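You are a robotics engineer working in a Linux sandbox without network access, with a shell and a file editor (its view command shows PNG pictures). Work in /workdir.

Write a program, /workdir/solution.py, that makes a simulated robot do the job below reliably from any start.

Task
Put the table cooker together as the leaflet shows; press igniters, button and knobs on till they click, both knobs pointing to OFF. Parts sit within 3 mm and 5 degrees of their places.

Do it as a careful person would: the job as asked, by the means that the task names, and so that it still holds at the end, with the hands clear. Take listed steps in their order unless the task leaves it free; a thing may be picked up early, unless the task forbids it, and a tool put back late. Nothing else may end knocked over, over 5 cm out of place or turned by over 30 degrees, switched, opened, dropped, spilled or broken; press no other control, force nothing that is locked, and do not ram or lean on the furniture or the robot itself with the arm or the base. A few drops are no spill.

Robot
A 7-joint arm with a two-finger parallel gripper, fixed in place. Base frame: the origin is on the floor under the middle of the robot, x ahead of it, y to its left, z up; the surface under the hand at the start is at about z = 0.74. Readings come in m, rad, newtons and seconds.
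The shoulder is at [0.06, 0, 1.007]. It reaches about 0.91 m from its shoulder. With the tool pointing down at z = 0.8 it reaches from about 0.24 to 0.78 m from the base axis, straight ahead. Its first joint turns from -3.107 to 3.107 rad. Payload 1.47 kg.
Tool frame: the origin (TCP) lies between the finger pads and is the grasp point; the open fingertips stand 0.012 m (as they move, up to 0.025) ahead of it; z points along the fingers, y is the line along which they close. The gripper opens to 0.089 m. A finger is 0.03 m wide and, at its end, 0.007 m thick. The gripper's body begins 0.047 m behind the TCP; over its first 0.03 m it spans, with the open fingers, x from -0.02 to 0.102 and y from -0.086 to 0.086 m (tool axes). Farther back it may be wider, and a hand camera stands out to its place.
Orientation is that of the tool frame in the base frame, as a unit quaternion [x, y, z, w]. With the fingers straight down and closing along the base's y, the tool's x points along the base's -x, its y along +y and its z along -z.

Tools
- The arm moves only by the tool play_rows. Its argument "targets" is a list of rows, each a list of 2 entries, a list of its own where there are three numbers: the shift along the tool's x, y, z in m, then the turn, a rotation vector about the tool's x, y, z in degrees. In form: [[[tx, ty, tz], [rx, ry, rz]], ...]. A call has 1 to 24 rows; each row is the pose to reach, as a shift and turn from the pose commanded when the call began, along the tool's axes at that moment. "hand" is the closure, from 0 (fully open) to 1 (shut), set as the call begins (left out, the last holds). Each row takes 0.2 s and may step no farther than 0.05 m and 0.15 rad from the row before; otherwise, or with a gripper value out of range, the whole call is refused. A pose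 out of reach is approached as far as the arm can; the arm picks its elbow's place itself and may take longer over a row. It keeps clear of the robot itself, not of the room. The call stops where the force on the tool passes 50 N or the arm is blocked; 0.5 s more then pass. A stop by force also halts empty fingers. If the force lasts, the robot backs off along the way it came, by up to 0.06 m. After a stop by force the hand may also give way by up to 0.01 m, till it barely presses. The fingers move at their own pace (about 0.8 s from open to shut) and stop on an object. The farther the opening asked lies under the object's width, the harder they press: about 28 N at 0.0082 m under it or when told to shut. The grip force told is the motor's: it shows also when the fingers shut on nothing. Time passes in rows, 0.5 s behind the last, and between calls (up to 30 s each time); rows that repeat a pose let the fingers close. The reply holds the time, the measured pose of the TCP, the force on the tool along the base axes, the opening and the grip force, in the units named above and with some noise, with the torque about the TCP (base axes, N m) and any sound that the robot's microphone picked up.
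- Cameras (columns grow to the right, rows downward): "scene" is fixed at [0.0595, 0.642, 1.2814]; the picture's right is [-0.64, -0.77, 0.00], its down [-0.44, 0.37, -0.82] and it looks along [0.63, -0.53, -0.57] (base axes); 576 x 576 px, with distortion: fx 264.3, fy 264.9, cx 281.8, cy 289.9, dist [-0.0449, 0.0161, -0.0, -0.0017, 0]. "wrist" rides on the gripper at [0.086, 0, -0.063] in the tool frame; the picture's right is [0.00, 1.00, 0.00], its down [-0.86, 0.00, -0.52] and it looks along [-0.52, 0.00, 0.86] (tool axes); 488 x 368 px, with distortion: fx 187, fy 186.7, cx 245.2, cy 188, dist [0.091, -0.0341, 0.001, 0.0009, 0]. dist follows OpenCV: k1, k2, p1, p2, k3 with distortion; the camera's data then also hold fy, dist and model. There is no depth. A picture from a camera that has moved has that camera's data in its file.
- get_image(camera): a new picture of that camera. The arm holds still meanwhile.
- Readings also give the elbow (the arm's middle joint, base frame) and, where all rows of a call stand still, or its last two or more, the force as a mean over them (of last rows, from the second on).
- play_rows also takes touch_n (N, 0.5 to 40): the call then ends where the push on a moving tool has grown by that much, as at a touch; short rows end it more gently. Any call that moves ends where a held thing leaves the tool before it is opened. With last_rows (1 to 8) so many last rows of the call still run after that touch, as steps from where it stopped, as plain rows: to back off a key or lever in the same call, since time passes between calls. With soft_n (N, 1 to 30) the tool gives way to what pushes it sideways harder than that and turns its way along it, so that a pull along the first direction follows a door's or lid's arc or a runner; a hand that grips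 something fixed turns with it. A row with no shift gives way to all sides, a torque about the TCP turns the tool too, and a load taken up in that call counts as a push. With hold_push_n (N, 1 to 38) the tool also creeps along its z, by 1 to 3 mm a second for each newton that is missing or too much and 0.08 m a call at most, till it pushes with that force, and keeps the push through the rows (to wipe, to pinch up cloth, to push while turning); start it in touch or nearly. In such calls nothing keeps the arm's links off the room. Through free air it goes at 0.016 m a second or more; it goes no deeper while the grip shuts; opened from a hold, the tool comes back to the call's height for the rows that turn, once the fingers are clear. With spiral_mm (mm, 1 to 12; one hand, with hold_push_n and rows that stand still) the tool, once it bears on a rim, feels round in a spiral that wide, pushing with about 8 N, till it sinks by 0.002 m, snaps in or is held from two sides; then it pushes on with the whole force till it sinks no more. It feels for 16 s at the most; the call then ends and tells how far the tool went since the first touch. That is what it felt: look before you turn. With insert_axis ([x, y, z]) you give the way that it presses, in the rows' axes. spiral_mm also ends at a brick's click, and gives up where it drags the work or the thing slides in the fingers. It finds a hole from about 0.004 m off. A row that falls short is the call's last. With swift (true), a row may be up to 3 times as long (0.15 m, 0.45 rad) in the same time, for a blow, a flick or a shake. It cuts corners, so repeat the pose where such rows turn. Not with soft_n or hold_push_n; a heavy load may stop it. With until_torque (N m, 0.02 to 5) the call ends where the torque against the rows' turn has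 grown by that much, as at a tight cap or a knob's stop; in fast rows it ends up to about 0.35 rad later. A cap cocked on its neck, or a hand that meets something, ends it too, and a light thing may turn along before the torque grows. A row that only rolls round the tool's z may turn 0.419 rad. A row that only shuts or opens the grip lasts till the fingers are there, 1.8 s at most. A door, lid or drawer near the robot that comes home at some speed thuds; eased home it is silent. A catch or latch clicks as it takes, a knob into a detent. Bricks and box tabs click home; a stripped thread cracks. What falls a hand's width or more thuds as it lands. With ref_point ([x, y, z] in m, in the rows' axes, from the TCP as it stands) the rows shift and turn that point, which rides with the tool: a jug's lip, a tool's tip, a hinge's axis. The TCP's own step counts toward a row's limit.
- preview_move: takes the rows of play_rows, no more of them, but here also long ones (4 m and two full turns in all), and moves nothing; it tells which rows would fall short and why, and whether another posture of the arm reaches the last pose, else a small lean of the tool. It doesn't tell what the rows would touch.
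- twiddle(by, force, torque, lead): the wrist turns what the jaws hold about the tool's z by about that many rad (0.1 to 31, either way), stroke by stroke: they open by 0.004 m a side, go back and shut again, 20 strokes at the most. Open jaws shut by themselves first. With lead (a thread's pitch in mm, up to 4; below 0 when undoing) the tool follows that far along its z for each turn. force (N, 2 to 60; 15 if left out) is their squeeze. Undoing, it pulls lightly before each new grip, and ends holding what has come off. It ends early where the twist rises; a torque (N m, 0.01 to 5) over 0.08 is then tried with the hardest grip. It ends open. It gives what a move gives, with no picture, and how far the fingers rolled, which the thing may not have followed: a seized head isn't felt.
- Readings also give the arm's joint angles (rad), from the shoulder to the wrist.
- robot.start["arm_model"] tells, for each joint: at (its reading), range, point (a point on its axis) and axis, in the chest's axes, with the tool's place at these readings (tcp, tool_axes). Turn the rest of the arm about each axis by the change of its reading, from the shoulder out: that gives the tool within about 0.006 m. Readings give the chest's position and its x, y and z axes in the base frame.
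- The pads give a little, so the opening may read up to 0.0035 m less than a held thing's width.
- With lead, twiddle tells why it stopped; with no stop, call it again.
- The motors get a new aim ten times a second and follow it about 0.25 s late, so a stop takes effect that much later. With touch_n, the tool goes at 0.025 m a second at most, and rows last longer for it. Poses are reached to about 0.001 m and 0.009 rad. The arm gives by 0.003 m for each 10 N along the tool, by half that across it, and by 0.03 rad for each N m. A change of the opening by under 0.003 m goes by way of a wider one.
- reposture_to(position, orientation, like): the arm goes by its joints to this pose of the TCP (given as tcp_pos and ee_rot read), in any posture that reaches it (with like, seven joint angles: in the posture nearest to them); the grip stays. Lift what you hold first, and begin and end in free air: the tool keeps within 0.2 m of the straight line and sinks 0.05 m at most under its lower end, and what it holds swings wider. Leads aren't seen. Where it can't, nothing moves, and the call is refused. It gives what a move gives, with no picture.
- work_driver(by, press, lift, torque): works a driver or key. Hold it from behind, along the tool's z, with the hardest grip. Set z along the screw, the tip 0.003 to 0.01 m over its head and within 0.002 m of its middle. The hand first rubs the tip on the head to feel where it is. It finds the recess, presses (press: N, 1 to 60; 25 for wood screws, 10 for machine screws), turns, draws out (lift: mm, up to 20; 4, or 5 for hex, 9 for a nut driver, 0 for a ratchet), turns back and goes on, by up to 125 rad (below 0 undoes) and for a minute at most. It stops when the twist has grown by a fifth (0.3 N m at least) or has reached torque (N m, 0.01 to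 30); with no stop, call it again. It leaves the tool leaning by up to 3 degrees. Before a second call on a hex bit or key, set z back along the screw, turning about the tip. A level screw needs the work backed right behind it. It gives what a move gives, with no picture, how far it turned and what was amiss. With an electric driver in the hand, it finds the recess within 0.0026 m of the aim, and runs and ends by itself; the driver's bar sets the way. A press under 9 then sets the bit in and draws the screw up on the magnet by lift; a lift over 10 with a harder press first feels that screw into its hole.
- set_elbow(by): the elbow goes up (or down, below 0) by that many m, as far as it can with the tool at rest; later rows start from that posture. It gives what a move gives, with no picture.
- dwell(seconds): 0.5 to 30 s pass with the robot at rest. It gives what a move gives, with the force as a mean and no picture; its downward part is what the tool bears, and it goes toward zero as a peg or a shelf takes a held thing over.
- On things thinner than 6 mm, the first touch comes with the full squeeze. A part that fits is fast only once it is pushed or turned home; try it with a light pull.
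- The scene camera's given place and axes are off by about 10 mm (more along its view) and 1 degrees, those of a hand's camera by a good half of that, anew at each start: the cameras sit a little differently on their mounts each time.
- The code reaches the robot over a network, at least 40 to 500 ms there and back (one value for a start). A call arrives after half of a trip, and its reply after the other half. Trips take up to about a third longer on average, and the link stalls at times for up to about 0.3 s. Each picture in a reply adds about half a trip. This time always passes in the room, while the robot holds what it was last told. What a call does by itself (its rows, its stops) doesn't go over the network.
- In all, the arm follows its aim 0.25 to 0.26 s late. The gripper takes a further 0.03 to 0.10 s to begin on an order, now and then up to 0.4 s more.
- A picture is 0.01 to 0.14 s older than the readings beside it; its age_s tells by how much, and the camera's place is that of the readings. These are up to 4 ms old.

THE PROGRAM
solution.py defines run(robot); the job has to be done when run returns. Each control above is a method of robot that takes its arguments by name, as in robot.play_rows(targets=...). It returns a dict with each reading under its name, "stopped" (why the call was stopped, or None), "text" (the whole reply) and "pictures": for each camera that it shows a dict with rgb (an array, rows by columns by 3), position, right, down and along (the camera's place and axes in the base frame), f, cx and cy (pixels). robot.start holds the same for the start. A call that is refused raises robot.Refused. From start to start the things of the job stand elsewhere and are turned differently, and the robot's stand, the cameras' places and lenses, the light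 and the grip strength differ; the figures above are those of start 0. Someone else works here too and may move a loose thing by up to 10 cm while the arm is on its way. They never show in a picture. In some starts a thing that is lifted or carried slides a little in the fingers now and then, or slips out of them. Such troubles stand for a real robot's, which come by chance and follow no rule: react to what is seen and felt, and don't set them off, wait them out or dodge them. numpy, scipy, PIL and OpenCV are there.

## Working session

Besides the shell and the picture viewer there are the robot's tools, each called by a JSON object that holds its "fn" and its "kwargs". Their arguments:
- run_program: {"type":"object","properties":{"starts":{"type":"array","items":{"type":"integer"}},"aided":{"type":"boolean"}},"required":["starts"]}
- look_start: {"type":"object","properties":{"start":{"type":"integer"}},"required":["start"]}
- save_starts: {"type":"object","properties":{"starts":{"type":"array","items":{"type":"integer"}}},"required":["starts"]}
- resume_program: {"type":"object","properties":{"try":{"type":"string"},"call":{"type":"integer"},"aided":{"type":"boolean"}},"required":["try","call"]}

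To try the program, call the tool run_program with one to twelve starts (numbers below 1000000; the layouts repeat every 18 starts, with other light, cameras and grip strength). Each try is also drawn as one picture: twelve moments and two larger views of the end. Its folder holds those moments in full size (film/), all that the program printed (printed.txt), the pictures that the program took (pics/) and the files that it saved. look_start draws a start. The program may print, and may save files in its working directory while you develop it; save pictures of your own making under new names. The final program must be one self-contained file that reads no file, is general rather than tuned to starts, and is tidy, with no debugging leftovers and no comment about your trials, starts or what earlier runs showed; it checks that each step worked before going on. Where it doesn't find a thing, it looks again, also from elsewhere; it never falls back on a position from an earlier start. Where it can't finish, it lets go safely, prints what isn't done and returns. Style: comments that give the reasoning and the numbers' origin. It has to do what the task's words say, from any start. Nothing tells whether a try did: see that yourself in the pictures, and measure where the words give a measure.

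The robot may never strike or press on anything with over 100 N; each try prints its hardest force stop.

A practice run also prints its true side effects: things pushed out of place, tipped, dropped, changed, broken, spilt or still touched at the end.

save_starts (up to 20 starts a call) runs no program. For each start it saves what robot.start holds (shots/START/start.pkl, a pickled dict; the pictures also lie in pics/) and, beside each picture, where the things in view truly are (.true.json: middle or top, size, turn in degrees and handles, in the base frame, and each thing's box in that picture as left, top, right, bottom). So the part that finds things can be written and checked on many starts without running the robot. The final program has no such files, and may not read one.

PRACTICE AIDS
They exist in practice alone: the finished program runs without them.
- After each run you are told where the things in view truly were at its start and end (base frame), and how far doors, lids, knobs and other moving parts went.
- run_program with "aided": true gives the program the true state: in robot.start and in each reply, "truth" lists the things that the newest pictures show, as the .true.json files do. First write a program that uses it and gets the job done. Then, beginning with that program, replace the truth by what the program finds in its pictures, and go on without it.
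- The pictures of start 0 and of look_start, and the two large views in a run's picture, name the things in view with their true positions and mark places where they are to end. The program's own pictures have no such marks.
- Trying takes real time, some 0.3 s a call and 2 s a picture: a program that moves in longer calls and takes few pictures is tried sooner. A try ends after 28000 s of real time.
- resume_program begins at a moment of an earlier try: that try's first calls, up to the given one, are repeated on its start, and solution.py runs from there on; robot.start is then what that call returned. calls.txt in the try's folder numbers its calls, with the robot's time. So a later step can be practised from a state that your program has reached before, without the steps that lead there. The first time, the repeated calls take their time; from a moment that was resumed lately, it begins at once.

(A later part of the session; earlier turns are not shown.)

```bash
cd /workdir/dev; cat src/c_camera.py src/d_arm.py
```

```text
# ------------------------------------------------------------------ cameras

def reported_camera(picture):
    u, _, v = np.linalg.svd(np.column_stack([picture["right"], picture["down"], picture["along"]]))
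    return Pose(picture["position"], u @ v)


def reported_tool(reply):
    return Pose(reply["tcp_pos"], Rotation.from_quat(reply["ee_rot"]).as_matrix())


SLACK = 0.75  # pixels by which an edge may miss its model in a sharp picture


class Mount:
    """How the hand camera sits on the tool: as reported, and with the error that the calibration finds."""

    def __init__(self, start):
        self.reported = reported_tool(start).inverse() @ reported_camera(start["pictures"]["wrist"])
        self.bias = np.zeros(3)   # of the camera's reported place against the TCP's, in base axes
        self.error = np.zeros(6)  # shift and turn of the true camera, in tool axes
        self.slack = SLACK

    @property
    def camera(self):
        return self.reported.varied(self.error)

    def tool(self, picture):
        return reported_camera(picture).shifted(-self.bias) @ self.reported.inverse()

    def match_readings(self, views):
        """Makes the tool's pose from a picture agree with the TCP readings, which steer the arm."""
        cameras = [reported_camera(view.picture) for view in views]
        R = Rotation.from_matrix([view.reading.R.T @ c.R for view, c in zip(views, cameras)]).mean().as_matrix()
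        rows = [np.hstack([c.R @ R.T, np.eye(3)]) for c in cameras] + [0.3 * np.eye(6)[3:]]
        gaps = [c.p - view.reading.p for view, c in zip(views, cameras)] + [np.zeros(3)]
        x = np.linalg.lstsq(np.vstack(rows), np.concatenate(gaps), rcond=None)[0]
        self.reported, self.bias = Pose(x[:3], R), x[3:]


def sample(image, pixels, how=cv2.INTER_LINEAR):
    """The image at these pixel positions (any shape that ends in 2); zero outside of it."""
    flat = pixels.reshape(-1, 2)
    block = np.zeros((-(-len(flat) // 512) * 512 + 512, 2), np.float32)
    block[:len(flat)] = flat
    values = cv2.remap(image, block.reshape(-1, 512, 2), None, how)
    return values.reshape(len(block), *image.shape[2:])[:len(flat)].reshape(pixels.shape[:-1] + image.shape[2:])


class View:
    """One picture with its camera.  Without a mount it is the scene camera's."""

    def __init__(self, picture, mount=None, reply=None):
        self.picture, self.mount, self.rgb = picture, mount, picture["rgb"]
        if mount:
            self.reading = reported_tool(reply)
            self.hand = gripper_shape(reply["width"])
            del self.hand.solids[2]  # the camera's own housing
        self.update()

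    def update(self):
        """Takes over the mount's newest calibration."""
        self.__dict__.pop("free", None)
        if self.mount:
            self.tool = self.mount.tool(self.picture)
            self.camera = self.tool @ self.mount.camera
        else:
            self.camera = reported_camera(self.picture)

    def lens(self, X):
        """Pixels of points in the camera's frame."""
        c = self.picture
        k1, k2, p1, p2, k3 = c.get("dist", np.zeros(5))
        depth = np.maximum(X[..., 2], 1e-4)
        x, y = np.clip(X[..., 0] / depth, -9, 9), np.clip(X[..., 1] / depth, -9, 9)
        r2 = np.minimum(x * x + y * y, 3.0)  # the polynomial folds back beyond the picture's corners
        gain = 1 + r2 * (k1 + r2 * (k2 + r2 * k3))
        return np.stack([c["cx"] + c["f"] * (x * gain + 2 * p1 * x * y + p2 * (r2 + 2 * x * x)),
                         c["cy"] + c.get("fy", c["f"]) * (y * gain + p1 * (r2 + 2 * y * y) + 2 * p2 * x * y)], -1)

    def project(self, X):
        return self.lens(self.camera.local(X))

    def within(self, pixels, border=3):
        return ((pixels >= border) & (pixels < np.array(self.rgb.shape[1::-1]) - border)).all(-1)

    def sees(self, X, screens=()):
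        """1 for each point that is in the picture and hidden neither by the hand nor by a screen."""
        seen = sample(self.free, self.project(X), cv2.INTER_NEAREST) * (self.camera.local(X)[..., 2] > 0.02)
        for screen in screens if seen.any() else ():
            seen *= ~screen.hides(X.reshape(-1, 3), self.camera.p).reshape(seen.shape)
        return seen

    @cached_property
    def free(self):
        """1 where the picture isn't covered by the hand."""
        mask = np.ones(self.rgb.shape[:2], np.uint8)
        for solid in self.hand.solids if self.mount else ():
            X = self.mount.camera.local(solid.surface(10 * MM))
            X = X[X[:, 2] > 0.3 * norm(X)]
            if len(X):
                cv2.fillConvexPoly(mask, cv2.convexHull(self.lens(X).round().astype(np.int32)), 0)
        return cv2.erode(mask, np.ones((5, 5), np.uint8), borderValue=0).astype(np.float32)

    @property
    def colour(self):
        return self.rgb.astype(np.float32)

    @cached_property
    def shades(self):
        """Logarithms of green, red : green and green : blue.  A shadow or a colour cast only shifts them."""
        r, g, b = np.moveaxis(np.log(cv2.GaussianBlur(self.colour, (0, 0), 0.6) + 6), 2, 0)
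        return np.stack([g, r - g, g - b], -1)

    @cached_property
    def tone(self):
        """Square roots of the colours, scaled to 255: an edge in a shadow then counts nearly as much."""
        return cv2.GaussianBlur(16 * np.sqrt(self.colour + 4), (0, 0), 0.6)

    @property
    def gradients(self):
        return [cv2.Scharr(self.tone, cv2.CV_32F, *axis, scale=1 / 32) for axis in ((1, 0), (0, 1))]

    @cached_property
    def grain(self):
        """The gradient that counts as no edge: most of a picture is smooth, so its median is noise."""
        gx, gy = self.gradients
        return max(1.2, 2 * float(np.median(np.sqrt((gx * gx + gy * gy).sum(2)))))

    @cached_property
    def field(self):
        """Edge directions as vectors at twice their angle, so that the sign of the contrast drops out;
        they reach length 1 on any clear edge, and are widened to forgive a pixel of misfit."""
        gx, gy = self.gradients
        tensor = np.stack([(gx * gx - gy * gy).sum(2), (2 * gx * gy).sum(2), (gx * gx + gy * gy).sum(2)], -1)
        tensor = cv2.GaussianBlur(tensor, (0, 0), 0.7)
        return tensor[..., :2] / (tensor[..., 2:] + (2.5 * self.grain) ** 2)

    @cached_property
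    def redness(self):
        """0 to 1.  The enamel has twice as much red as green and about as much blue as green;
        wood, brass and the yellow board all lack blue."""
        r, g, b = np.moveaxis(cv2.GaussianBlur(self.colour, (0, 0), 0.8) + 8, 2, 0)
        return np.clip((np.log(r / g) - 0.8 * np.abs(np.log(g / b)) - 0.12) / 0.3, 0, 1)


# ------------------------------------------------------------- edge fitting

def seen_edges(shape, pose, view, screens):
    """The edge points of a shape at this pose that the view can see, and their tangents (shape's frame)."""
    points, tangents = shape.edges(pose.local(view.camera.p))
    world = pose(points)
    keep = view.within(view.project(world))
    for screen in [*screens, *([Body(view.hand, view.tool)] if view.mount else [])]:
        keep &= ~screen.hides(world, view.camera.p)
    return points[keep], tangents[keep], keep.mean() if len(keep) else 0.0


def image_normals(view, in_camera, points, tangents):
    pixels = view.lens(in_camera(points))
    along = unit(view.lens(in_camera(points + 0.2 * MM * tangents)) - pixels)
    return pixels, along[:, ::-1] * [1, -1]


def find_edges(view, pixels, normals, reach):
    """For each pixel, the offset along its normal to the best edge within reach, and whether there is one."""
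    steps = np.arange(-np.ceil(2 * reach) - 2, np.ceil(2 * reach) + 3) / 2
    profile = sample(view.tone, pixels[:, None] + steps[:, None] * normals[:, None], cv2.INTER_CUBIC)
    slope, steps = norm(profile[:, 2:] - profile[:, :-2]), steps[1:-1]
    before, peak, after = slope[:, :-2], slope[:, 1:-1], slope[:, 2:]
    merit = np.sqrt(peak) * np.exp(-0.5 * (steps[1:-1] / reach) ** 2) * ((peak >= before) & (peak >= after))
    best = np.arange(len(pixels)), merit.argmax(1)
    before, peak, after = before[best], peak[best], after[best]
    offsets = steps[1:-1][best[1]] + 0.25 * (before - after) / np.minimum(before - 2 * peak + after, -1e-6)
    field = sample(view.field, pixels + np.clip(offsets, -reach, reach)[:, None] * normals)
    parallel = (unit(field) * doubled(normals)).sum(1) > 0.6  # within 27 degrees
    return offsets, (merit[best] > 0) & (peak > 1.5 * view.grain) & parallel


def doubled(normals):
    return np.stack([normals[:, 0] ** 2 - normals[:, 1] ** 2, 2 * normals[:, 0] * normals[:, 1]], -1)


def fit_edges(shape, views, model, spreads, reaches, screens=()):
    """Fits the parameters x of model(x, view) -> (shape's pose, camera's pose) to the edges in the views.

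    x starts at 0 and is held there by the spreads (its standard deviations).  The edges are searched anew
    within each of the reaches (pixels).  Returns x and, for each view, the share of the visible edge
    points that lie on an edge of the picture and the share of the edges that is visible.
    """
    spreads = np.asarray(spreads, float)
    x = np.zeros(len(spreads))

    def in_camera(x, view):
        pose, camera = model(x, view)
        return camera.inverse() @ pose

    for reach in (*reaches, None):
        found, shares = [], []
        for view in views:
            relative = in_camera(x, view)
            points, tangents, visible = seen_edges(shape, view.camera @ relative, view, screens)
            pixels, normals = image_normals(view, relative, points, tangents)
            offsets, good = find_edges(view, pixels, normals, reach or 1.0)
            found.append((view, points[good], (pixels + offsets[:, None] * normals)[good], normals[good]))
            close = np.abs(offsets) < (view.mount.slack if view.mount else SLACK)
            shares.append(((good & close).sum() / (len(good) + 2), visible))
        if reach is None:
            return x, np.array(shares)

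        def misfit(x):
            return np.concatenate([((view.lens(in_camera(x, view)(points)) - pixels) * normals).sum(1)
                                   for view, points, pixels, normals in found])

        errors = misfit(x)
        slopes = np.column_stack([(misfit(x + step) - errors) / 0.01 for step in np.diag(0.01 * spreads)])
        step = np.zeros(len(x))
        for _ in range(4):  # Cauchy weights, so that the edges of other things hardly pull
            weighted = slopes.T / (1 + ((errors + slopes @ step) / (0.3 * reach)) ** 2)
            step = -np.linalg.solve(weighted @ slopes + np.eye(len(x)), weighted @ errors + x / spreads)
        x = x + step * spreads


def fit_pose(shape, pose, views, spreads, reaches, screens=()):
    """Fits the pose of a thing at rest."""
    x, shares = fit_edges(shape, views, lambda x, view: (pose.varied(x), view.camera), spreads, reaches, screens)
    return pose.varied(x), shares


def edge_scores(shape, pose, view, shifts, screens=(), count=90):
    """How well the edges match (about 0 in clutter, up to 1) at each small shift of the pose, and the
    share of them that is in sight.  The outline is projected once and slid over the picture."""
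    points, tangents = shape.edges(pose.local(view.camera.p))
    some = np.linspace(0, len(points) - 1, min(count, len(points))).astype(int)
    points, tangents = points[some], tangents[some]
    clear = np.ones(len(points), bool)
    for screen in screens if len(points) else ():
        clear &= ~screen.hides(pose(points), view.camera.p)
    pixels, normals = image_normals(view, view.camera.inverse() @ pose, points[clear], tangents[clear])
    slopes = (view.project(pose(points[clear]) + MM * np.eye(3)[:, None]) - pixels) / MM
    pixels = pixels + np.tensordot(shifts, slopes, 1)
    free = sample(view.free, pixels, cv2.INTER_NEAREST)
    match = (sample(view.field, pixels) * doubled(normals)).sum(2)
    return (match * free).sum(1) / max(len(points), 1), free.sum(1) / max(len(points), 1)


def best_match(shape, pose, views, shifts, turns=np.zeros((1, 3)), screens=()):
    """The pose with the best match of the edges among these shifts and turns (base axes), and its score."""
    shifts, best = shifts.reshape(-1, 3), (-np.inf, pose)
    middle = pose(shape.bounds[1][2] / 2 * UP)
    for vector in turns:
        turned = Pose(middle + turn(vector) @ (pose.p - middle), turn(vector) @ pose.R)
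        match, seen = np.sum([edge_scores(shape, turned, view, shifts, screens, 160) for view in views], 0)
        scores = match / np.maximum(seen, 0.4)
        if scores.max() > best[0]:
            best = scores.max(), turned.shifted(shifts[scores.argmax()])
    return best[::-1]


def turns_about(axis, span, gap):
    return spread(-span * DEG, span * DEG, gap * DEG)[:, None] * axis


def grid(half_x, half_y, gap):
    x, y = np.meshgrid(spread(-half_x, half_x, gap), spread(-half_y, half_y, gap), indexing="ij")
    return np.stack([x, y, 0 * x], -1)


# ---------------------------------------------------------------------- arm

OPEN = 0.089
GIVE = 0.3 * MM                   # of the arm along the tool, for each newton (given)
ROW_SHIFT, ROW_TURN = 0.04, 0.12  # a little under the limits of a row
ROLL_LIMIT = 2.95                 # of the last joint, 0.1 under its range
BEND_LIMIT = -1.35                # of the wrist joint, 0.3 short of its end
LEVER = 0.3                       # a turn of the tool counts as much as the shift of a point this far from it
STIFF = 0.027                     # an agility under this lies within 0.035 m of a singular posture
SWING = 0.45                      # the most that a joint may turn in a row; it does 0.25 in the row's time


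class Lost(Trouble):
    """The held part has left the fingers."""


class NoWay(Trouble):
    """The arm can't get to a pose; nothing was touched."""


class Bump(Trouble):
    """The arm has met something on a way that was thought to be clear."""


class Hopeless(Trouble):
    """Another go would not help."""


def hand_down(yaw, lean=(0, 0, 0)):
    """The tool pointing down with the camera on the side yaw, then leaned by a level turn vector."""
    return turn(lean) @ spin(yaw) @ np.diag([1.0, -1, -1])


def yaw_and_lean(R):
    lean = align(-UP, R[:, 2])
    return heading((lean.T @ R)[:, 0]), turn_vector(lean)


def jacobian(points, axes, tcp):
    """How the tool shifts and turns with each joint, from the joints' points and axes."""
    return np.hstack([np.cross(axes, tcp - points), LEVER * axes]).T


def twist(angles):
    """How far the upper arm or the forearm is rolled.  Past a quarter turn the arm is on its way into a
    mirrored posture, where its joints soon run against their ends."""
    return max(abs(angles[2]), abs(angles[4]))


class Joints:
    """Foretells the joint angles along a path, from the robot's own model of its arm."""

    def __init__(self, start):
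        model = start["arm_model"]
        self.at, self.axes = np.array(model["at"]), unit(np.array(model["axis"]))
        self.points, self.tool = np.array(model["point"]) + start["chest position"], reported_tool(start)
        self.limits = np.array(model["range"]).T + [[0.04], [-0.04]]

    def place(self, angles):
        """The tool's pose at these angles, a point on each joint's axis, and those axes."""
        frame, points, axes = Pose(), [], []
        for point, axis, R in zip(self.points, self.axes, turn(self.axes * (angles - self.at)[:, None])):
            points.append(frame(point))
            axes.append(frame.R @ axis)
            frame = frame @ Pose(point - R @ point, R)
        return frame @ self.tool, np.array(points), np.array(axes)

    def trace(self, angles, poses):
        """The angles at each of the poses in turn, or None if the arm would fall short or swing round.
        The robot goes from row to row with the least motion of its joints."""
        postures = [angles]
        for goal in poses:
            for _ in range(6):
                tool, points, axes = self.place(angles)
                error = np.concatenate([goal.p - tool.p, LEVER * turn_vector(goal.R @ tool.R.T)])
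                if norm(error) < 2 * MM:
                    break
                J = jacobian(points, axes, tool.p)
                angles = np.clip(angles + J.T @ np.linalg.solve(J @ J.T + 1e-4 * np.eye(6), error), *self.limits)
            if norm(error) > 2 * MM or np.abs(angles - postures[-1]).max() > SWING:
                return None
            postures.append(angles)
        return postures[1:]


class Arm:
    """Moves the tool through poses in the base frame, and knows what the arm can reach."""

    def __init__(self, robot):
        self.robot, self.mount, self.joints, self.clicked = robot, Mount(robot.start), Joints(robot.start), False
        self.take(robot.start)
        points, back = self.joints.points, -self.pose.axis
        self.shoulder, wrist = points[0], points[5] - self.pose.p
        self.hand_length, self.wrist_offset = wrist @ back, norm(np.cross(wrist, back))
        bones = points[3] - points[1], points[5] - points[3]
        self.bones = [norm(bone) for bone in bones]
        self.kinks = [angle_between(bone, self.joints.axes[joint]) for bone, joint in zip(bones, (2, 4))]
        self.blocks = []  # where the wrist was when something held the arm up

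    def take(self, reply):
        self.reply, self.pose = reply, reported_tool(reply)
        self.width, self.push, self.angles = reply["width"], reply["ft_force"][2], np.array(reply["joint angles"])
        self.clicked |= "snap" in str(reply.get("heard"))

    def order(self, control, **arguments):
        try:
            self.take(control(**arguments))
        except self.robot.Refused as refusal:
            raise NoWay(f"the robot refused a move ({refusal})") from None

    def raise_elbow(self):
        """The elbow drifts sideways over time, where it costs reach.  Raising it takes the twist out of the
        upper arm, unless that is near a quarter turn, from where it would go on to a half turn."""
        aside = (self.reply["elbow"] - self.shoulder) @ level(self.bearing(self.wrist(self.pose)[0]) + np.pi / 2)
        if abs(aside) > 0.07 and abs(self.angles[2]) < 1.3 and abs(self.roll(self.pose)) < 2.7:
            with suppress(NoWay):
                self.order(self.robot.set_elbow, by=0.3)

    def reposture(self, angles):
        pose = self.joints.place(angles)[0]
        self.order(self.robot.reposture_to, position=pose.p.tolist(), like=angles.tolist(),
                   orientation=Rotation.from_matrix(pose.R).as_quat().tolist())

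    def bearing(self, p):
        return heading(p - self.shoulder)

    # For choosing among thousands of poses, the arm is taken to lie in one plane with the tool, elbow up.

    def wrist(self, pose):
        """The point on the tool's axis where the wrist's crank sits, and the wrist joint at its other end.
        That points to the shoulder, and so downward once the tool leans outward."""
        crank = pose.p - self.hand_length * pose.axis
        inward = np.cross(pose.axis, np.cross(self.shoulder - 0.15 * UP - crank, pose.axis))
        return crank, crank + self.wrist_offset * unit(inward)

    def arm_plane(self, pose):
        """The axis that the elbow bends about, its place, and the axes of the upper arm and the forearm."""
        (crank, joint), (upper, fore) = self.wrist(pose), self.bones
        line, axis = joint - self.shoulder, np.cross(pose.axis, joint - crank)
        axis = unit(np.cross(line, np.cross(axis, line)))
        rise = np.arccos(np.clip((upper ** 2 + line @ line - fore ** 2) / (2 * upper * norm(line)), -1, 1))
        lift, *kinks = turn(np.outer([-rise, -self.kinks[0], self.kinks[1]], axis))
        elbow = self.shoulder + upper * lift @ unit(line)
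        return axis, elbow, kinks[0] @ unit(elbow - self.shoulder), kinks[1] @ unit(joint - elbow)

    def spare_stretch(self, pose):
        return sum(self.bones) - norm(self.wrist(pose)[1] - self.shoulder)

    def spare_reach(self, pose):
        """How much farther the arm could stretch or fold.  Folded, it keeps the tool's axis 0.18 m from the
        shoulder (given: 0.24 m from the base's axis), and the camera must stay clear of its first link."""
        near = min(norm((pose(point) - self.shoulder)[:2]) - room for point, room in
                   ((np.zeros(3), 0.175), (-self.hand_length * UP, 0.18), (np.array([0.1, 0, -0.07]), 0.12)))
        return min(self.spare_stretch(pose), near)

    def agility(self, pose):
        """The least singular value of the arm's Jacobian; 0.12 is usual.  Near 0 a tiny move makes the
        joints swing round, and the tool strays by centimetres meanwhile."""
        (crank, joint), (axis, elbow, upper, fore) = self.wrist(pose), self.arm_plane(pose)
        axes = np.array([UP, unit(np.cross(UP, upper)), upper, axis, fore, axis, pose.axis])
        points = np.array([self.shoulder] * 3 + [elbow, joint, joint, crank])
        return np.linalg.svd(jacobian(points, axes, pose.p), compute_uv=False)[-1]

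    def bend(self, pose):
        """The wrist joint's angle."""
        axis, _, _, fore = self.arm_plane(pose)
        return np.arctan2(np.cross(fore, pose.axis) @ axis, fore @ pose.axis)

    def roll(self, pose):
        """The last joint's angle."""
        crank, joint = self.wrist(pose)
        return -heading((crank - joint) @ pose.R)

    def links(self, pose, angles=None):
        """Points along the wrist and the forearm; these are up to 0.055 m thick around them."""
        crank, joint = self.wrist(pose)
        forearm = [joint, self.arm_plane(pose)[1]] if angles is None else self.joints.place(angles)[1][[5, 3]]
        corners = [pose.p - 0.16 * pose.axis, crank - 0.03 * pose.axis, *forearm]
        return np.vstack([np.linspace(a, b, 5) for a, b in zip(corners[:-1], corners[1:])])

    def between(self, start, goal, roll, step=ROW_SHIFT):
        """Rows on the line from start to goal, turning the way round that keeps the last joint (at roll to
        begin with) within its range."""
        (yaw, lean), (goal_yaw, goal_lean) = yaw_and_lean(start.R), yaw_and_lean(goal.R)
        turned = wrap(goal_yaw - yaw)
        expected = wrap(self.bearing(goal.p) - self.bearing(start.p)) + roll - self.roll(goal)
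        if abs(turned) > 0.3 or abs(self.roll(goal)) < 2.7:
            turned = expected + wrap(turned - expected)
        count = max(1, int(np.ceil(max(norm(goal.p - start.p) / step,
                                       (abs(turned) + norm(goal_lean - lean)) / ROW_TURN))))
        # The lean goes round with the yaw, so that a level part in a leaning hand stays level.
        goal_lean = spin(-turned) @ goal_lean
        return [Pose(start.p + t * (goal.p - start.p),
                     spin(t * turned) @ hand_down(yaw, lean + t * (goal_lean - lean)))
                for t in np.arange(1, count + 1) / count]

    def rows_to(self, goal, step=ROW_SHIFT):
        return self.between(self.pose, goal, self.angles[6], step)

    def play(self, poses, **options):
        """One call.  Rows count from the commanded pose, which lies within a millimetre of the measured one."""
        rows = [[self.pose.local(pose.p).tolist(), (turn_vector(self.pose.R.T @ pose.R) / DEG).tolist()]
                for pose in poses]
        self.order(self.robot.play_rows, targets=rows, **options)
        stopped = self.reply["stopped"] or ""
        if "left the tool" in stopped:
            raise Lost("it slipped out of the fingers")
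        return stopped

    def follow(self, poses, **options):
        """Plays a path through free air.  If something is in the way after all, the tool goes back three rows."""
        path = [self.pose, *poses]
        for first in range(0, len(poses), 24):
            piece = poses[first:first + 24]
            if stopped := self.play(piece, **options):
                if "blocked" in stopped:
                    self.blocks.append(self.wrist(self.pose)[0])
                reached = np.argmin([apart(pose, self.pose) for pose in path])
                self.play(self.rows_to(path[max(reached - 3, 0)])[:24])
                raise Bump(f"the arm was stopped on its way ({stopped.split(';')[0]})")
            if apart(piece[-1], self.pose) > 0.012:
                raise NoWay("the arm fell short of its aim")

    def shift(self, by, step=ROW_SHIFT, **options):
        """A straight move without any turn: the wrist joints stick and jump when asked for tiny turns."""
        count = int(np.clip(np.ceil(norm(by) / step), 1, 24))
        return self.play([self.pose.shifted(by * (k + 1) / count) for k in range(count)], **options)

    def settle(self, p, tolerance=0.4 * MM):
        for _ in range(4):
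            if norm(p - self.pose.p) < tolerance:
                break
            self.shift(p - self.pose.p)

    def set_hand(self, width):
        return self.play([self.pose], hand=closure(width))

    def look(self):
        return View(self.robot.get_image(camera="wrist")["pictures"]["wrist"], self.mount, self.reply)

    def look_scene(self):
        return View(self.robot.get_image(camera="scene")["pictures"]["scene"])


def apart(a, b):
    """The way from one pose of the tool to another, as a point up at the wrist may go it."""
    return norm(a.p - b.p) + 0.2 * norm(turn_vector(a.R @ b.R.T))


def closure(width):
    return float(np.clip(1 - width / OPEN, 0, 1))
```

```bash
cd /workdir/dev; cat src/e_table.py src/g_parts.py
```

```text
# ------------------------------------------------------------------ the table

@lru_cache(maxsize=None)
def hand_points(millimetres):
    """Points on the hand at this opening: close together on the fingers, farther apart behind them."""
    shape = gripper_shape(millimetres * MM)
    return np.vstack([solid.surface((5 if solid.high[2] > -0.01 else 12) * MM) for solid in shape.solids])


class Part(Body):
    """A part where it was last seen, with the views that show it there and how well they do."""

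    def __init__(self, kind, pose, views=(), score=0.0):
        super().__init__(kind.shape, pose)
        self.kind, self.views, self.score, self.seat, self.inspected = kind, list(views), score, None, False

    @property
    def middle(self):
        return self.pose(self.shape.height / 2 * UP)

    def overlaps(self, other):
        """Two sightings that run well into each other can't both be true."""
        if other.shape.radius < self.shape.radius:
            return other.overlaps(self)
        if self.shape.radius > 0.04:
            return other.clearance(self.pose(self.kind.face)) < 0 or norm(other.pose.p - self.pose.p) < 0.08
        spine = self.pose(np.outer([0.1, 0.5, 0.9], self.shape.height * UP))
        return other.clearance(spine) < 0.7 * self.shape.radius or norm(other.pose.p - self.pose.p) < 0.015


class Table:
    """What is known to stand on the table."""

    def __init__(self):
        self.z, self.cooker, self.leaflet, self.boards, self.parts = TABLE_Z, None, None, [], []
        self.grey = None   # the bare table's colour in this light
        self.frame = None  # the cooker's pose when it was first seen

    @property
    def fixtures(self):
        return [body for body in (self.cooker, self.leaflet) if body]

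    def screens(self, *skip):
        """What may hide a part."""
        return [body for body in self.fixtures + self.parts if body not in skip]

    def clearance(self, points, skip=(), enough=0.03):
        """The least distance from the points to anything here, as far as it is under enough."""
        room = min(points[:, 2].min() - self.z, self.leaflet.clearance(points, enough) if self.leaflet else enough)
        low = points[points[:, 2] < self.z + 0.095 + enough]  # all else stays under the top of a fitted pan support
        if len(low):
            middle, size = (low.min(0) + low.max(0)) / 2, norm(np.ptp(low, axis=0)) / 2 + enough
            for body in [self.cooker, *self.boards, *self.parts]:
                if body not in skip and norm(body.pose.p - middle) < size + body.shape.radius + 0.02:
                    room = min(room, body.clearance(low, max(room, MM)))
        return room

    def rim_room(self, points):
        """How far the points keep within the table's sides and back, where walls may stand.  The table is
        1.33 m wide and reaches 0.6 m behind the cooker, which stands in the middle of its width."""
        x, y, _ = self.frame.local(points).T
        return min(0.6 - x.max(), 0.665 - np.abs(y).max())

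    def resting(self, points, foot):
        """Origins and axes of things with this foot that stand under the points: flat on the table or on
        a board, or tilted with one side on a board's edge."""
        z, axes = np.full(len(points), self.z), np.tile(UP, (len(points), 1))
        for board in self.boards:
            local = board.pose.local(points) * [1, 1, 0]
            outward = (local - np.clip(local, *board.shape.bounds)) @ board.pose.R.T
            gap = norm(outward)
            tilt = np.arctan2(BOARD_HEIGHT, gap + foot) * ((gap > 0) & (gap < foot))
            z += np.where(gap == 0, BOARD_HEIGHT, foot * np.sin(tilt))
            axes += unit(outward) * np.tan(tilt)[:, None]
        return np.column_stack([points[:, :2], z]), unit(axes)

    def heights(self, points, bodies):
        """The height of what lies under each point: the table, a board or one of these bodies."""
        return np.max([np.full(len(points), self.z)]
                      + [body.heights(points) for body in self.boards + bodies if body is not self.leaflet], 0)

    def likeness(self, shades, colour, light=LIGHT):
        """How well these shades agree with a colour, from 0 to 1, in the light of this range that suits best.
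        Nothing is too bright to be white."""
        off = shades - self.grey - colour[0]
        off[..., 0] -= np.clip(off[..., 0], light[0], np.inf if colour is WHITE else light[1])
        return np.exp(-0.5 * ((off / colour[1]) ** 2).sum(-1))

    def light(self, shades):
        """The range of the light in which these shades of the table or a board were seen."""
        off = shades[:, None] - self.grey - GROUNDS
        ground = off[norm(off[..., 1:]) < 0.12, 0]
        return np.clip(np.percentile(ground, (35, 65)), *LIGHT) if len(ground) > 4 else LIGHT


class Mover:
    """Takes the hand, and what it holds, from place to place without touching anything."""

    def __init__(self, arm, table):
        self.arm, self.table = arm, table
        self.held, self.grip = None, None  # the part in the hand, and how it is held

    def room(self, pose, width, skip=(), angles=None):
        """The least gap between the arm at this pose and the things on and around the table."""
        table, hand, links = self.table, pose(hand_points(round(width / MM))), self.arm.links(pose, angles)
        return min(table.clearance(hand, skip), table.clearance(links, skip, 0.09) - 0.06,
                   table.rim_room(hand), table.rim_room(links) - 0.08,
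                   *(norm(self.arm.wrist(pose)[0] - block) - 0.04 for block in self.arm.blocks))

    def free_room(self, pose, angles=None):
        room = self.room(pose, self.arm.width, [self.held], angles)
        if self.held:
            room = min(room, self.table.clearance((pose @ self.grip.part)(self.held.shape.surface), [self.held]))
        return room

    def reaches(self, pose, spare=0.012):
        arm = self.arm
        return (arm.spare_reach(pose) > spare and abs(arm.roll(pose)) < ROLL_LIMIT
                and arm.bend(pose) > BEND_LIMIT and arm.agility(pose) > STIFF)

    def lifted(self, pose, z):
        """The pose at a height of at least z, drawn in as far as the arm's reach then asks."""
        if pose.p[2] >= z:
            return pose
        pose = pose.raised(z - pose.p[2])
        return pose.shifted(1.2 * min(self.arm.spare_stretch(pose) - 5 * MM, 0) * level(self.arm.bearing(pose.p)))

    def ways(self, goal):
        """The corners of ways to the goal, the lowest first: straight, over the top, by way of the cooker's
        middle, or by way of a place farther out, where the hand can lean over without the wrist flipping."""
        arm, start = self.arm, self.arm.pose
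        for z in min(start.p[2], goal.p[2]) + np.array([0, 0.03, 0.06, 0.09, 0.13, 0.18, 0.25]):
            first, last = self.lifted(start, z), self.lifted(goal, z)
            yield first, last, goal
            direct = arm.between(first, last, arm.angles[6])
            middle = np.array([*self.table.cooker.pose.p[:2], max(z, self.table.z + 0.15)])
            yield first, Pose(middle, direct[len(direct) // 2].R), last, goal
            if max(angle_between(pose.axis, -UP) for pose in (start, goal)) > 25 * DEG:
                leaning = max((first, last), key=lambda pose: pose.axis[2])
                out = 0.12 * level(arm.bearing(leaning.p))
                yield first, Pose(leaning.p + out, first.R), Pose(leaning.p + out, last.R), last, goal

    def rows_through(self, corners):
        """The rows through these corners and the joint angles at each, or nothing if the arm can't follow."""
        arm = self.arm
        path, postures = [arm.pose], [arm.angles]
        for corner in corners:
            if apart(corner, path[-1]) > MM or corner is corners[-1]:
                # The arm lags by a quarter of a second: a repeated row keeps it from cutting the corner.
                rows = arm.between(path[-1], corner, postures[-1][6]) + [corner] * (corner is not corners[-1])
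                if not (traced := arm.joints.trace(postures[-1], rows)):
                    return [], []
                path, postures = path + rows, postures + traced
        return path[1:], postures[1:]

    def route(self, goal, most_twist):
        """The first of the ways that is clear; near its ends it may be as tight as these are."""
        arm = self.arm
        start_room, least = self.free_room(arm.pose, arm.angles), min(0, arm.spare_reach(arm.pose) - 2 * MM)
        for corners in self.ways(goal):
            path, postures = self.rows_through(corners)
            if not path or twist(postures[-1]) > most_twist or min(map(arm.spare_reach, path)) < least:
                continue
            ends = (arm.pose, start_room), (goal, max(self.free_room(goal, postures[-1]), 0))
            # Where a joint turns fast, the tool strays from its line.
            margins = 0.015 + 0.07 * np.maximum(np.abs(np.diff([arm.angles, *postures], axis=0)).max(1) - 0.25, 0)
            for end, room in ends:
                margins = np.minimum(margins, [room - MM + 0.3 * norm(pose.p - end.p) for pose in path])
            if all(self.free_room(pose, angles) > margin for pose, angles, margin in zip(path, postures, margins)):
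                return path
        raise NoWay("there is no clear way for the arm")

    def untwist(self):
        """Brings the arm back to a plain posture, which the robot does by a wide swing of its own choosing.
        So it is done 0.25 m or more over the table's near side, as far as the hand can get there.  Returns
        whether the robot found such a swing."""
        arm, bearing = self.arm, self.arm.bearing(self.table.cooker.pose.p)
        for shoulder, elbow in ((-0.5, 2.4), (-0.5, 2.0), (-0.2, 1.7)):
            plain = np.array([bearing, shoulder, 0, elbow, 0, np.pi - shoulder - elbow, 0])
            try:
                arm.follow(self.route(arm.joints.place(plain)[0], np.inf))
            except NoWay:
                arm.shift(self.lifted(arm.pose, self.table.z + 0.3).p - arm.pose.p, 0.02, touch_n=8)
            log("untwist", np.round(arm.angles, 1))
            with suppress(NoWay):
                arm.reposture(plain)
                log("untwisted", np.round(arm.angles, 1))
                return True
        return False

    def travel(self, goal, **options):
        """The arm is untwisted if it finds no way otherwise, and with an empty hand already as a precaution.
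        A way may twist it by 1.9 rad, or a little more than it is, unless there is no help for that."""
        arm = self.arm
        arm.raise_elbow()
        if not self.held and (abs(arm.angles[2]) > 1.1 or abs(arm.angles[4]) > 1.6):
            self.untwist()
        try:
            path = self.route(goal, max(1.9, twist(arm.angles) + 0.3))
        except NoWay:
            if twist(arm.angles) < 0.5:
                raise
            path = self.route(goal, 1.9 if self.untwist() else np.inf)
        arm.follow(path, **options)

    def viewpoints(self, target, distance, slant, side):
        """Poses from which the hand camera sees the target past the fingers, the best first.  The line of
        sight should slant so much from the vertical, with the camera turned by side from straight outward."""
        camera, bearing, options = self.arm.mount.camera.p, self.arm.bearing(target), []
        for swing, lean, inward in itertools.product(np.array([0, 30, -30, 60, -60, 90, -90, 120, -120]) * DEG,
                                                     np.array([0, 15, 30, 45, 58]) * DEG,
                                                     np.array([5, 18, 31]) * DEG):
            # The picture spans from 13 degrees outside the tool's axis to the fingertips, 45 degrees inside.
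            R = hand_down(bearing + swing, -lean * level(bearing + swing + np.pi / 2))
            pose = Pose(target - R @ (distance * np.array([-np.sin(inward), 0, np.cos(inward)]) + camera), R)
            cost = abs(abs(lean - inward) - slant) + 0.2 * lean + 0.3 * abs(inward - 25 * DEG)
            options.append((cost + (0.4 if side else 0.15) * abs(swing - side), pose))
        for _, pose in sorted(options, key=lambda option: option[0]):
            if self.reaches(pose) and self.free_room(pose) > 0.02 and self.in_sight(target, pose):
                yield pose

    def in_sight(self, target, pose):
        return not any(body.hides(target[None], pose(self.arm.mount.camera.p))[0] for body in self.table.fixtures)

    def look_at(self, target, distance, slant=0.0, side=0.0):
        """A picture of the target from about this distance, or None if the arm can't take one."""
        for farther in (0, 0.05, 0.1):
            for pose in itertools.islice(self.viewpoints(target, distance + farther, slant, side), 3):
                with suppress(NoWay):
                    self.travel(pose)
                    return self.arm.look()
        return None

    def close_ups(self, target, distance):
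        """Pictures of the target from both sides, which tell its height, and from above."""
        ways = np.array([(30, 60), (10, 0), (30, -60)]) * DEG
        return [view for view in (self.look_at(target, distance, *way) for way in ways) if view]


# ------------------------------------------------------------ finding the parts

PLAUSIBLE, SURE = 0.27, 0.45  # a true part scores from 0.35 up, shadows and the table's rim mostly under 0.25


def best_views(views, point, screens, count):
    """The views that show the point nearest and most from above."""
    def nearness(view):
        return unit(view.camera.p - point)[2] / norm(view.camera.p - point)

    views = sorted(views, key=nearness, reverse=True)[:count + 3]
    merits = np.array([nearness(view) * view.sees(point + grid(0.012, 0.012, 0.024), screens).mean() for view in views])
    return [views[i] for i in np.argsort(-merits)[:count] if merits[i] > 0.45 * merits.max()]


def colour_match(kind, pose, views, table, screens):
    """How much of the part's face has the right colour, from 0 to 1; highlights may spoil half of it.
    The table around the part tells how deep a shadow lies on it."""
    around = pose(kind.shape.height / 2 * UP) + (kind.shape.radius + 7 * MM) * level(ALL_ROUND)
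    around[:, 2] = table.heights(around, []) + MM
    matches = []
    for view in views:
        own, ground = (sample(view.shades, view.project(points))[view.sees(points, hiding) > 0] for points, hiding
                       in ((kind.coloured(pose), screens), (around, [*screens, Body(kind.shape, pose)])))
        matches += list(table.likeness(own, kind.colour, table.light(ground)))
    return np.percentile(matches, 65) if matches else 0.0


def fallen_poses(kind, area, table, screens):
    """For each attitude in which a fallen part may rest, its origins and axes when it is let down on the
    points of the area's grid.  It stays tilted only on uneven ground; elsewhere the origin is not a number."""
    gap = norm(area[1, 0] - area[0, 0])
    rim = int(np.hypot(kind.shape.radius, kind.shape.height) / gap) + 1
    wider = np.pad(area, ((rim, rim), (rim, rim), (0, 0)), "reflect", reflect_type="odd")
    ground = table.heights(wider.reshape(-1, 3), screens).reshape(wider.shape[:2])
    size = 2 * int(kind.shape.radius / gap) + 3
    even = (ndimage.maximum_filter(ground, size) == ndimage.minimum_filter(ground, size))[rim:-rim, rim:-rim]
    steps = np.array([area[1, 0] - area[0, 0], area[0, 1] - area[0, 0]]).T / gap ** 2
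    middle = kind.shape.height / 2 * UP
    for tilt, count in [(0, 1), (9, 6), (18, 10), (28, 12)] + [(42, 16), (58, 20), (74, 20), (90, 24)] * kind.small:
        for yaw in np.arange(count) * 2 * np.pi / count:
            R = turn(tilt * DEG * level(yaw))
            # A disc on its edge may be wedged in a gap that the grid is too coarse for, so it counts as thinner.
            squeeze = [1, 1, 0.4 if kind.disc and tilt > 60 else 1]
            points, z = (kind.round_shape.surface - middle) * squeeze @ R.T, np.zeros(area.shape[:2])
            for (i, j), low in zip(np.round(points @ steps).astype(int) + rim, points[:, 2]):
                z = np.maximum(z, ground[i:i + z.shape[0], j:j + z.shape[1]] - low)
            z[even & (tilt % 90 > 0)] = np.nan
            origins = np.column_stack([area.reshape(-1, 3)[:, :2], z.ravel()]) - R @ middle
            yield origins, np.tile(R[:, 2], (len(origins), 1))


def edge_map(kind, origins, axes, tiles, table):
    """How well the edges fit a part of this kind at each of these origins and axes.  Within a tile,
    those with nearly the same axis and height share one outline."""
    scores = np.zeros(len(origins))
    keys = np.round(np.column_stack([axes[:, :2] / 0.09, (origins[:, 2] - table.z) / 0.03])) @ [1, 100, 10000]
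    for members, views in tiles:
        for key in np.unique(keys[members][np.isfinite(keys[members])]):
            group = members[keys[members] == key]
            R = align(UP, axes[group].mean(0))
            face = origins[group, None] + kind.coloured(Pose(R=R))[::len(kind.face) // 4]
            shades = np.hstack([sample(view.shades, view.project(face)) for view in views[:2]])  # one may glare
            group = group[table.likeness(shades, kind.colour).max(1) > 0.12]
            if len(group):
                pose = Pose(origins[group].mean(0), R)
                match, seen = np.sum([edge_scores(kind.round_shape, pose, view, origins[group] - pose.p, (), 50)
                                      for view in views], 0)
                scores[group] = match / (seen + 0.4)
    return scores


def rests_flat(kind, pose, table, screens):
    """Whether the ground under the part's middle is the highest under it, and it rests on that ground.
    A pan support needs even ground under all of its feet."""
    middle = pose(kind.shape.height / 2 * UP)
    inner, outer = (table.heights(middle + r * level(ALL_ROUND), screens)
                    for r in (0.35 * kind.foot, kind.foot + 2 * MM))
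    lowest = pose(kind.shape.surface)[:, 2].min()
    return ((outer if kind is SUPPORT else inner).min() > max(inner.max(), outer.max()) - 0.1 * MM
            and abs(lowest - inner.max()) < 2.5 * MM and abs(wrap(pose.tilt, np.pi / 2)) < 3 * DEG)


def laid_flat(kind, pose, table, screens):
    """A lying part's pose, made level and let down to the ground under its middle."""
    middle = pose(kind.shape.height / 2 * UP)
    middle[2] = table.heights(middle[None], screens)[0] + kind.shape.radius
    R = align(pose.axis, level(heading(pose.axis))) @ pose.R
    return Pose(middle - kind.shape.height / 2 * R[:, 2], R)


def fit_part(kind, pose, views, table, screens):
    """The part with its pose refined.  Its score tells how well the edges and the colour agree."""
    def refine(pose, flat):
        sway = 0.002 if flat or kind is IGNITER and not pose.lying else min(0.12, 3 * MM / kind.foot)
        spreads = [0.004, 0.004, 0.0002 if flat else 0.002, sway, sway, 0.1 if kind.period or pose.lying else 1e-5]
        return fit_pose(kind.shape, pose, views, spreads, (3, 2, 1.5, 1), screens)

    def evidence(pose, shares):
        """How many more edge points fit than by chance, in the mean view."""
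        return np.mean([len(seen_edges(kind.shape, pose, view, screens)[0]) for view in views] * (shares[:, 0] - 0.3))

    pose, shares = refine(pose, rests_flat(kind, pose, table, screens))
    if kind is KNOB and mark_contrast(pose, views) < 0:
        pose = Pose(pose.p, pose.R @ spin(np.pi))
    if pose.lying:
        flat = False
        if abs(pose.tilt - np.pi / 2) < 20 * DEG:
            # An igniter's axis is only 5 mm over the ground, and pictures may tell its height no better.
            level_fit = refine(laid_flat(kind, pose, table, screens), True)
            flat = level_fit[1][:, 0].mean() > shares[:, 0].mean() - (0.2 if kind is IGNITER else 0.05)
            pose, shares = level_fit if flat else (pose, shares)
        # A round part's outline is much the same from both ends; its marks tell which is the top.
        other = refine(Pose(pose((kind.barrel.z0 + kind.barrel.z1) * UP), pose.R @ turn([np.pi, 0, 0])), flat)
        if (groove_contrast(pose, views) if kind is IGNITER else port_contrast(kind, pose, views) if kind in CROWNS
                else evidence(pose, shares) + 4 - evidence(*other)) < 0:
            pose, shares = other
    share = shares[:, 0] @ shares[:, 1] / (shares[:, 1].sum() + 0.2)
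    return Part(kind, pose, views, share * colour_match(kind, pose, views, table, screens) ** 0.5)


def line_contrast(line, aside, views):
    """How much brighter a line of points shows than its neighbours to both sides, summed over the views."""
    total = 0.0
    for view in views:
        middle, left, right = (sample(view.shades, view.project(line + k * aside))[:, 0].mean() for k in (0, 1, -1))
        total += (middle - (left + right) / 2) * view.sees(line).min()
    return total


def mark_contrast(pose, views):
    """How much better a white line shows on the half of the knob's bar along its x than on the other.
    The line is only 2 mm wide, so it is sought up to 3 mm aside."""
    lines = [np.linspace([4, y, 20.6], [12, y, 20.6], 9) * MM for y in range(-3, 4)]
    return sum(half * max(line_contrast(pose(line * [half, 1, 1]), 3.5 * MM * pose.R[:, 1], [view]) for line in lines)
               for half in SIDES for view in views)


def groove_contrast(pose, views):
    """How much better the dark groove round a lying igniter shows 11.2 mm from its foot than as far from its top."""
    total = 0.0
    for view in views:
        across = unit(np.cross(pose.axis, view.camera.p - pose.p))
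        arc = 5.1 * MM * level(spread(-0.5, 0.5, 0.25))[:, :2] @ [np.cross(across, pose.axis), across]
        for sign, z in ((-1, 11.2), (1, 6.6)):
            total += sign * line_contrast(pose(z * MM * UP) + arc, 2 * MM * pose.axis, [view])
    return total


def port_contrast(kind, pose, views):
    """How much rougher a flame crown's rim shows near its top, where the ports are cut, than near its foot."""
    total = 0.0
    for view in views:
        arc = kind.barrel.r1 * level(heading(pose.local(view.camera.p)) + spread(-0.7, 0.7, 0.04))
        for sign, z in ((1, 9.3), (-1, 2.6)):
            shades = sample(view.shades, view.project(pose(arc + z * MM * UP)))[:, 0]
            total += sign * np.abs(shades - ndimage.gaussian_filter1d(shades, 2)).mean() * view.sees(pose(arc)).min()
    return total


def perched(part, screens):
    """Whether it would lie on top of a small loose part, from where it would have slid off."""
    return any(isinstance(other, Part) and other.kind.small and not other.seat and other.score > SURE
               and norm((part.middle - other.middle)[:2]) < other.shape.radius for other in screens)


def sightings(kinds, views, table, area, screens, spare=3, fallen=False):
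    """Likely parts of these kinds on the area's grid, the best first.  None of them run into each other.
    They stand on the table or on a board; if fallen, they may lie on anything and in any way."""
    points = area.reshape(-1, 3)
    vacant = np.arange(len(points))
    if not fallen:
        vacant = vacant[np.all([body.shape.distance(body.pose.local(points)) > 0.003 for body in table.fixtures], 0)]
    tops = np.column_stack([points[:, :2], table.heights(points, [table.cooker]) + 0.015])
    keys = np.floor(points[vacant, :2] / 0.06) @ [1, 100]
    tiles = [vacant[keys == key] for key in np.unique(keys)]
    tiles = [(members, best_views(views, tops[members].mean(0), table.fixtures, 2 + fallen)) for members in tiles]
    found = []
    for kind in kinds:
        peaks = []
        for origins, axes in fallen_poses(kind, area, table, screens) if fallen else [table.resting(points, kind.foot)]:
            scores = edge_map(kind, origins, axes, [tile for tile in tiles if tile[1]], table)
            best = (scores == ndimage.maximum_filter(scores.reshape(area.shape[:2]), 7).ravel()) & (scores > 0.12)
            peaks += zip(scores[best], origins[best], axes[best])
        # The kinds come by size.  What clearly is a larger part is not searched for smaller ones.
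        taken = screens + [part for part in found if part.score > 0.4 and part.shape.radius > 1.5 * kind.shape.radius]
        hopefuls = []
        for score, origin, axis in sorted(peaks, key=lambda peak: -peak[0]):
            part = Part(kind, Pose(origin, align(UP, axis)))
            if len(hopefuls) == (40 if fallen else 20):
                break
            if not (perched(part, screens) if fallen else any(map(part.overlaps, taken))):
                part.views = best_views(views, part.middle, table.fixtures, 4)
                if part.views:
                    part.score = score * colour_match(kind, part.pose, part.views, table, screens) ** 0.5
                    hopefuls.append(part)
        for part in sorted(hopefuls, key=lambda part: -part.score)[:kind.count + spare]:
            if kind.period:
                turns = turns_about(part.pose.axis, kind.period / 2 / DEG, 4 if kind is SUPPORT else 12)
                part.pose = best_match(kind.shape, part.pose, part.views, grid(2 * MM, 2 * MM, MM), turns, screens)[0]
            elif not fallen:  # more views than a tile's two place it better
                part.pose = best_match(kind.shape, part.pose, part.views, grid(5 * MM, 5 * MM, MM))[0]
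            found.append(fit_part(kind, part.pose, part.views, table, screens))
    chosen = []
    for part in sorted(found, key=lambda part: -part.score):
        if part.score > PLAUSIBLE and not any(part.overlaps(other) for other in ([] if fallen else screens) + chosen):
            chosen.append(part)
    return chosen
```

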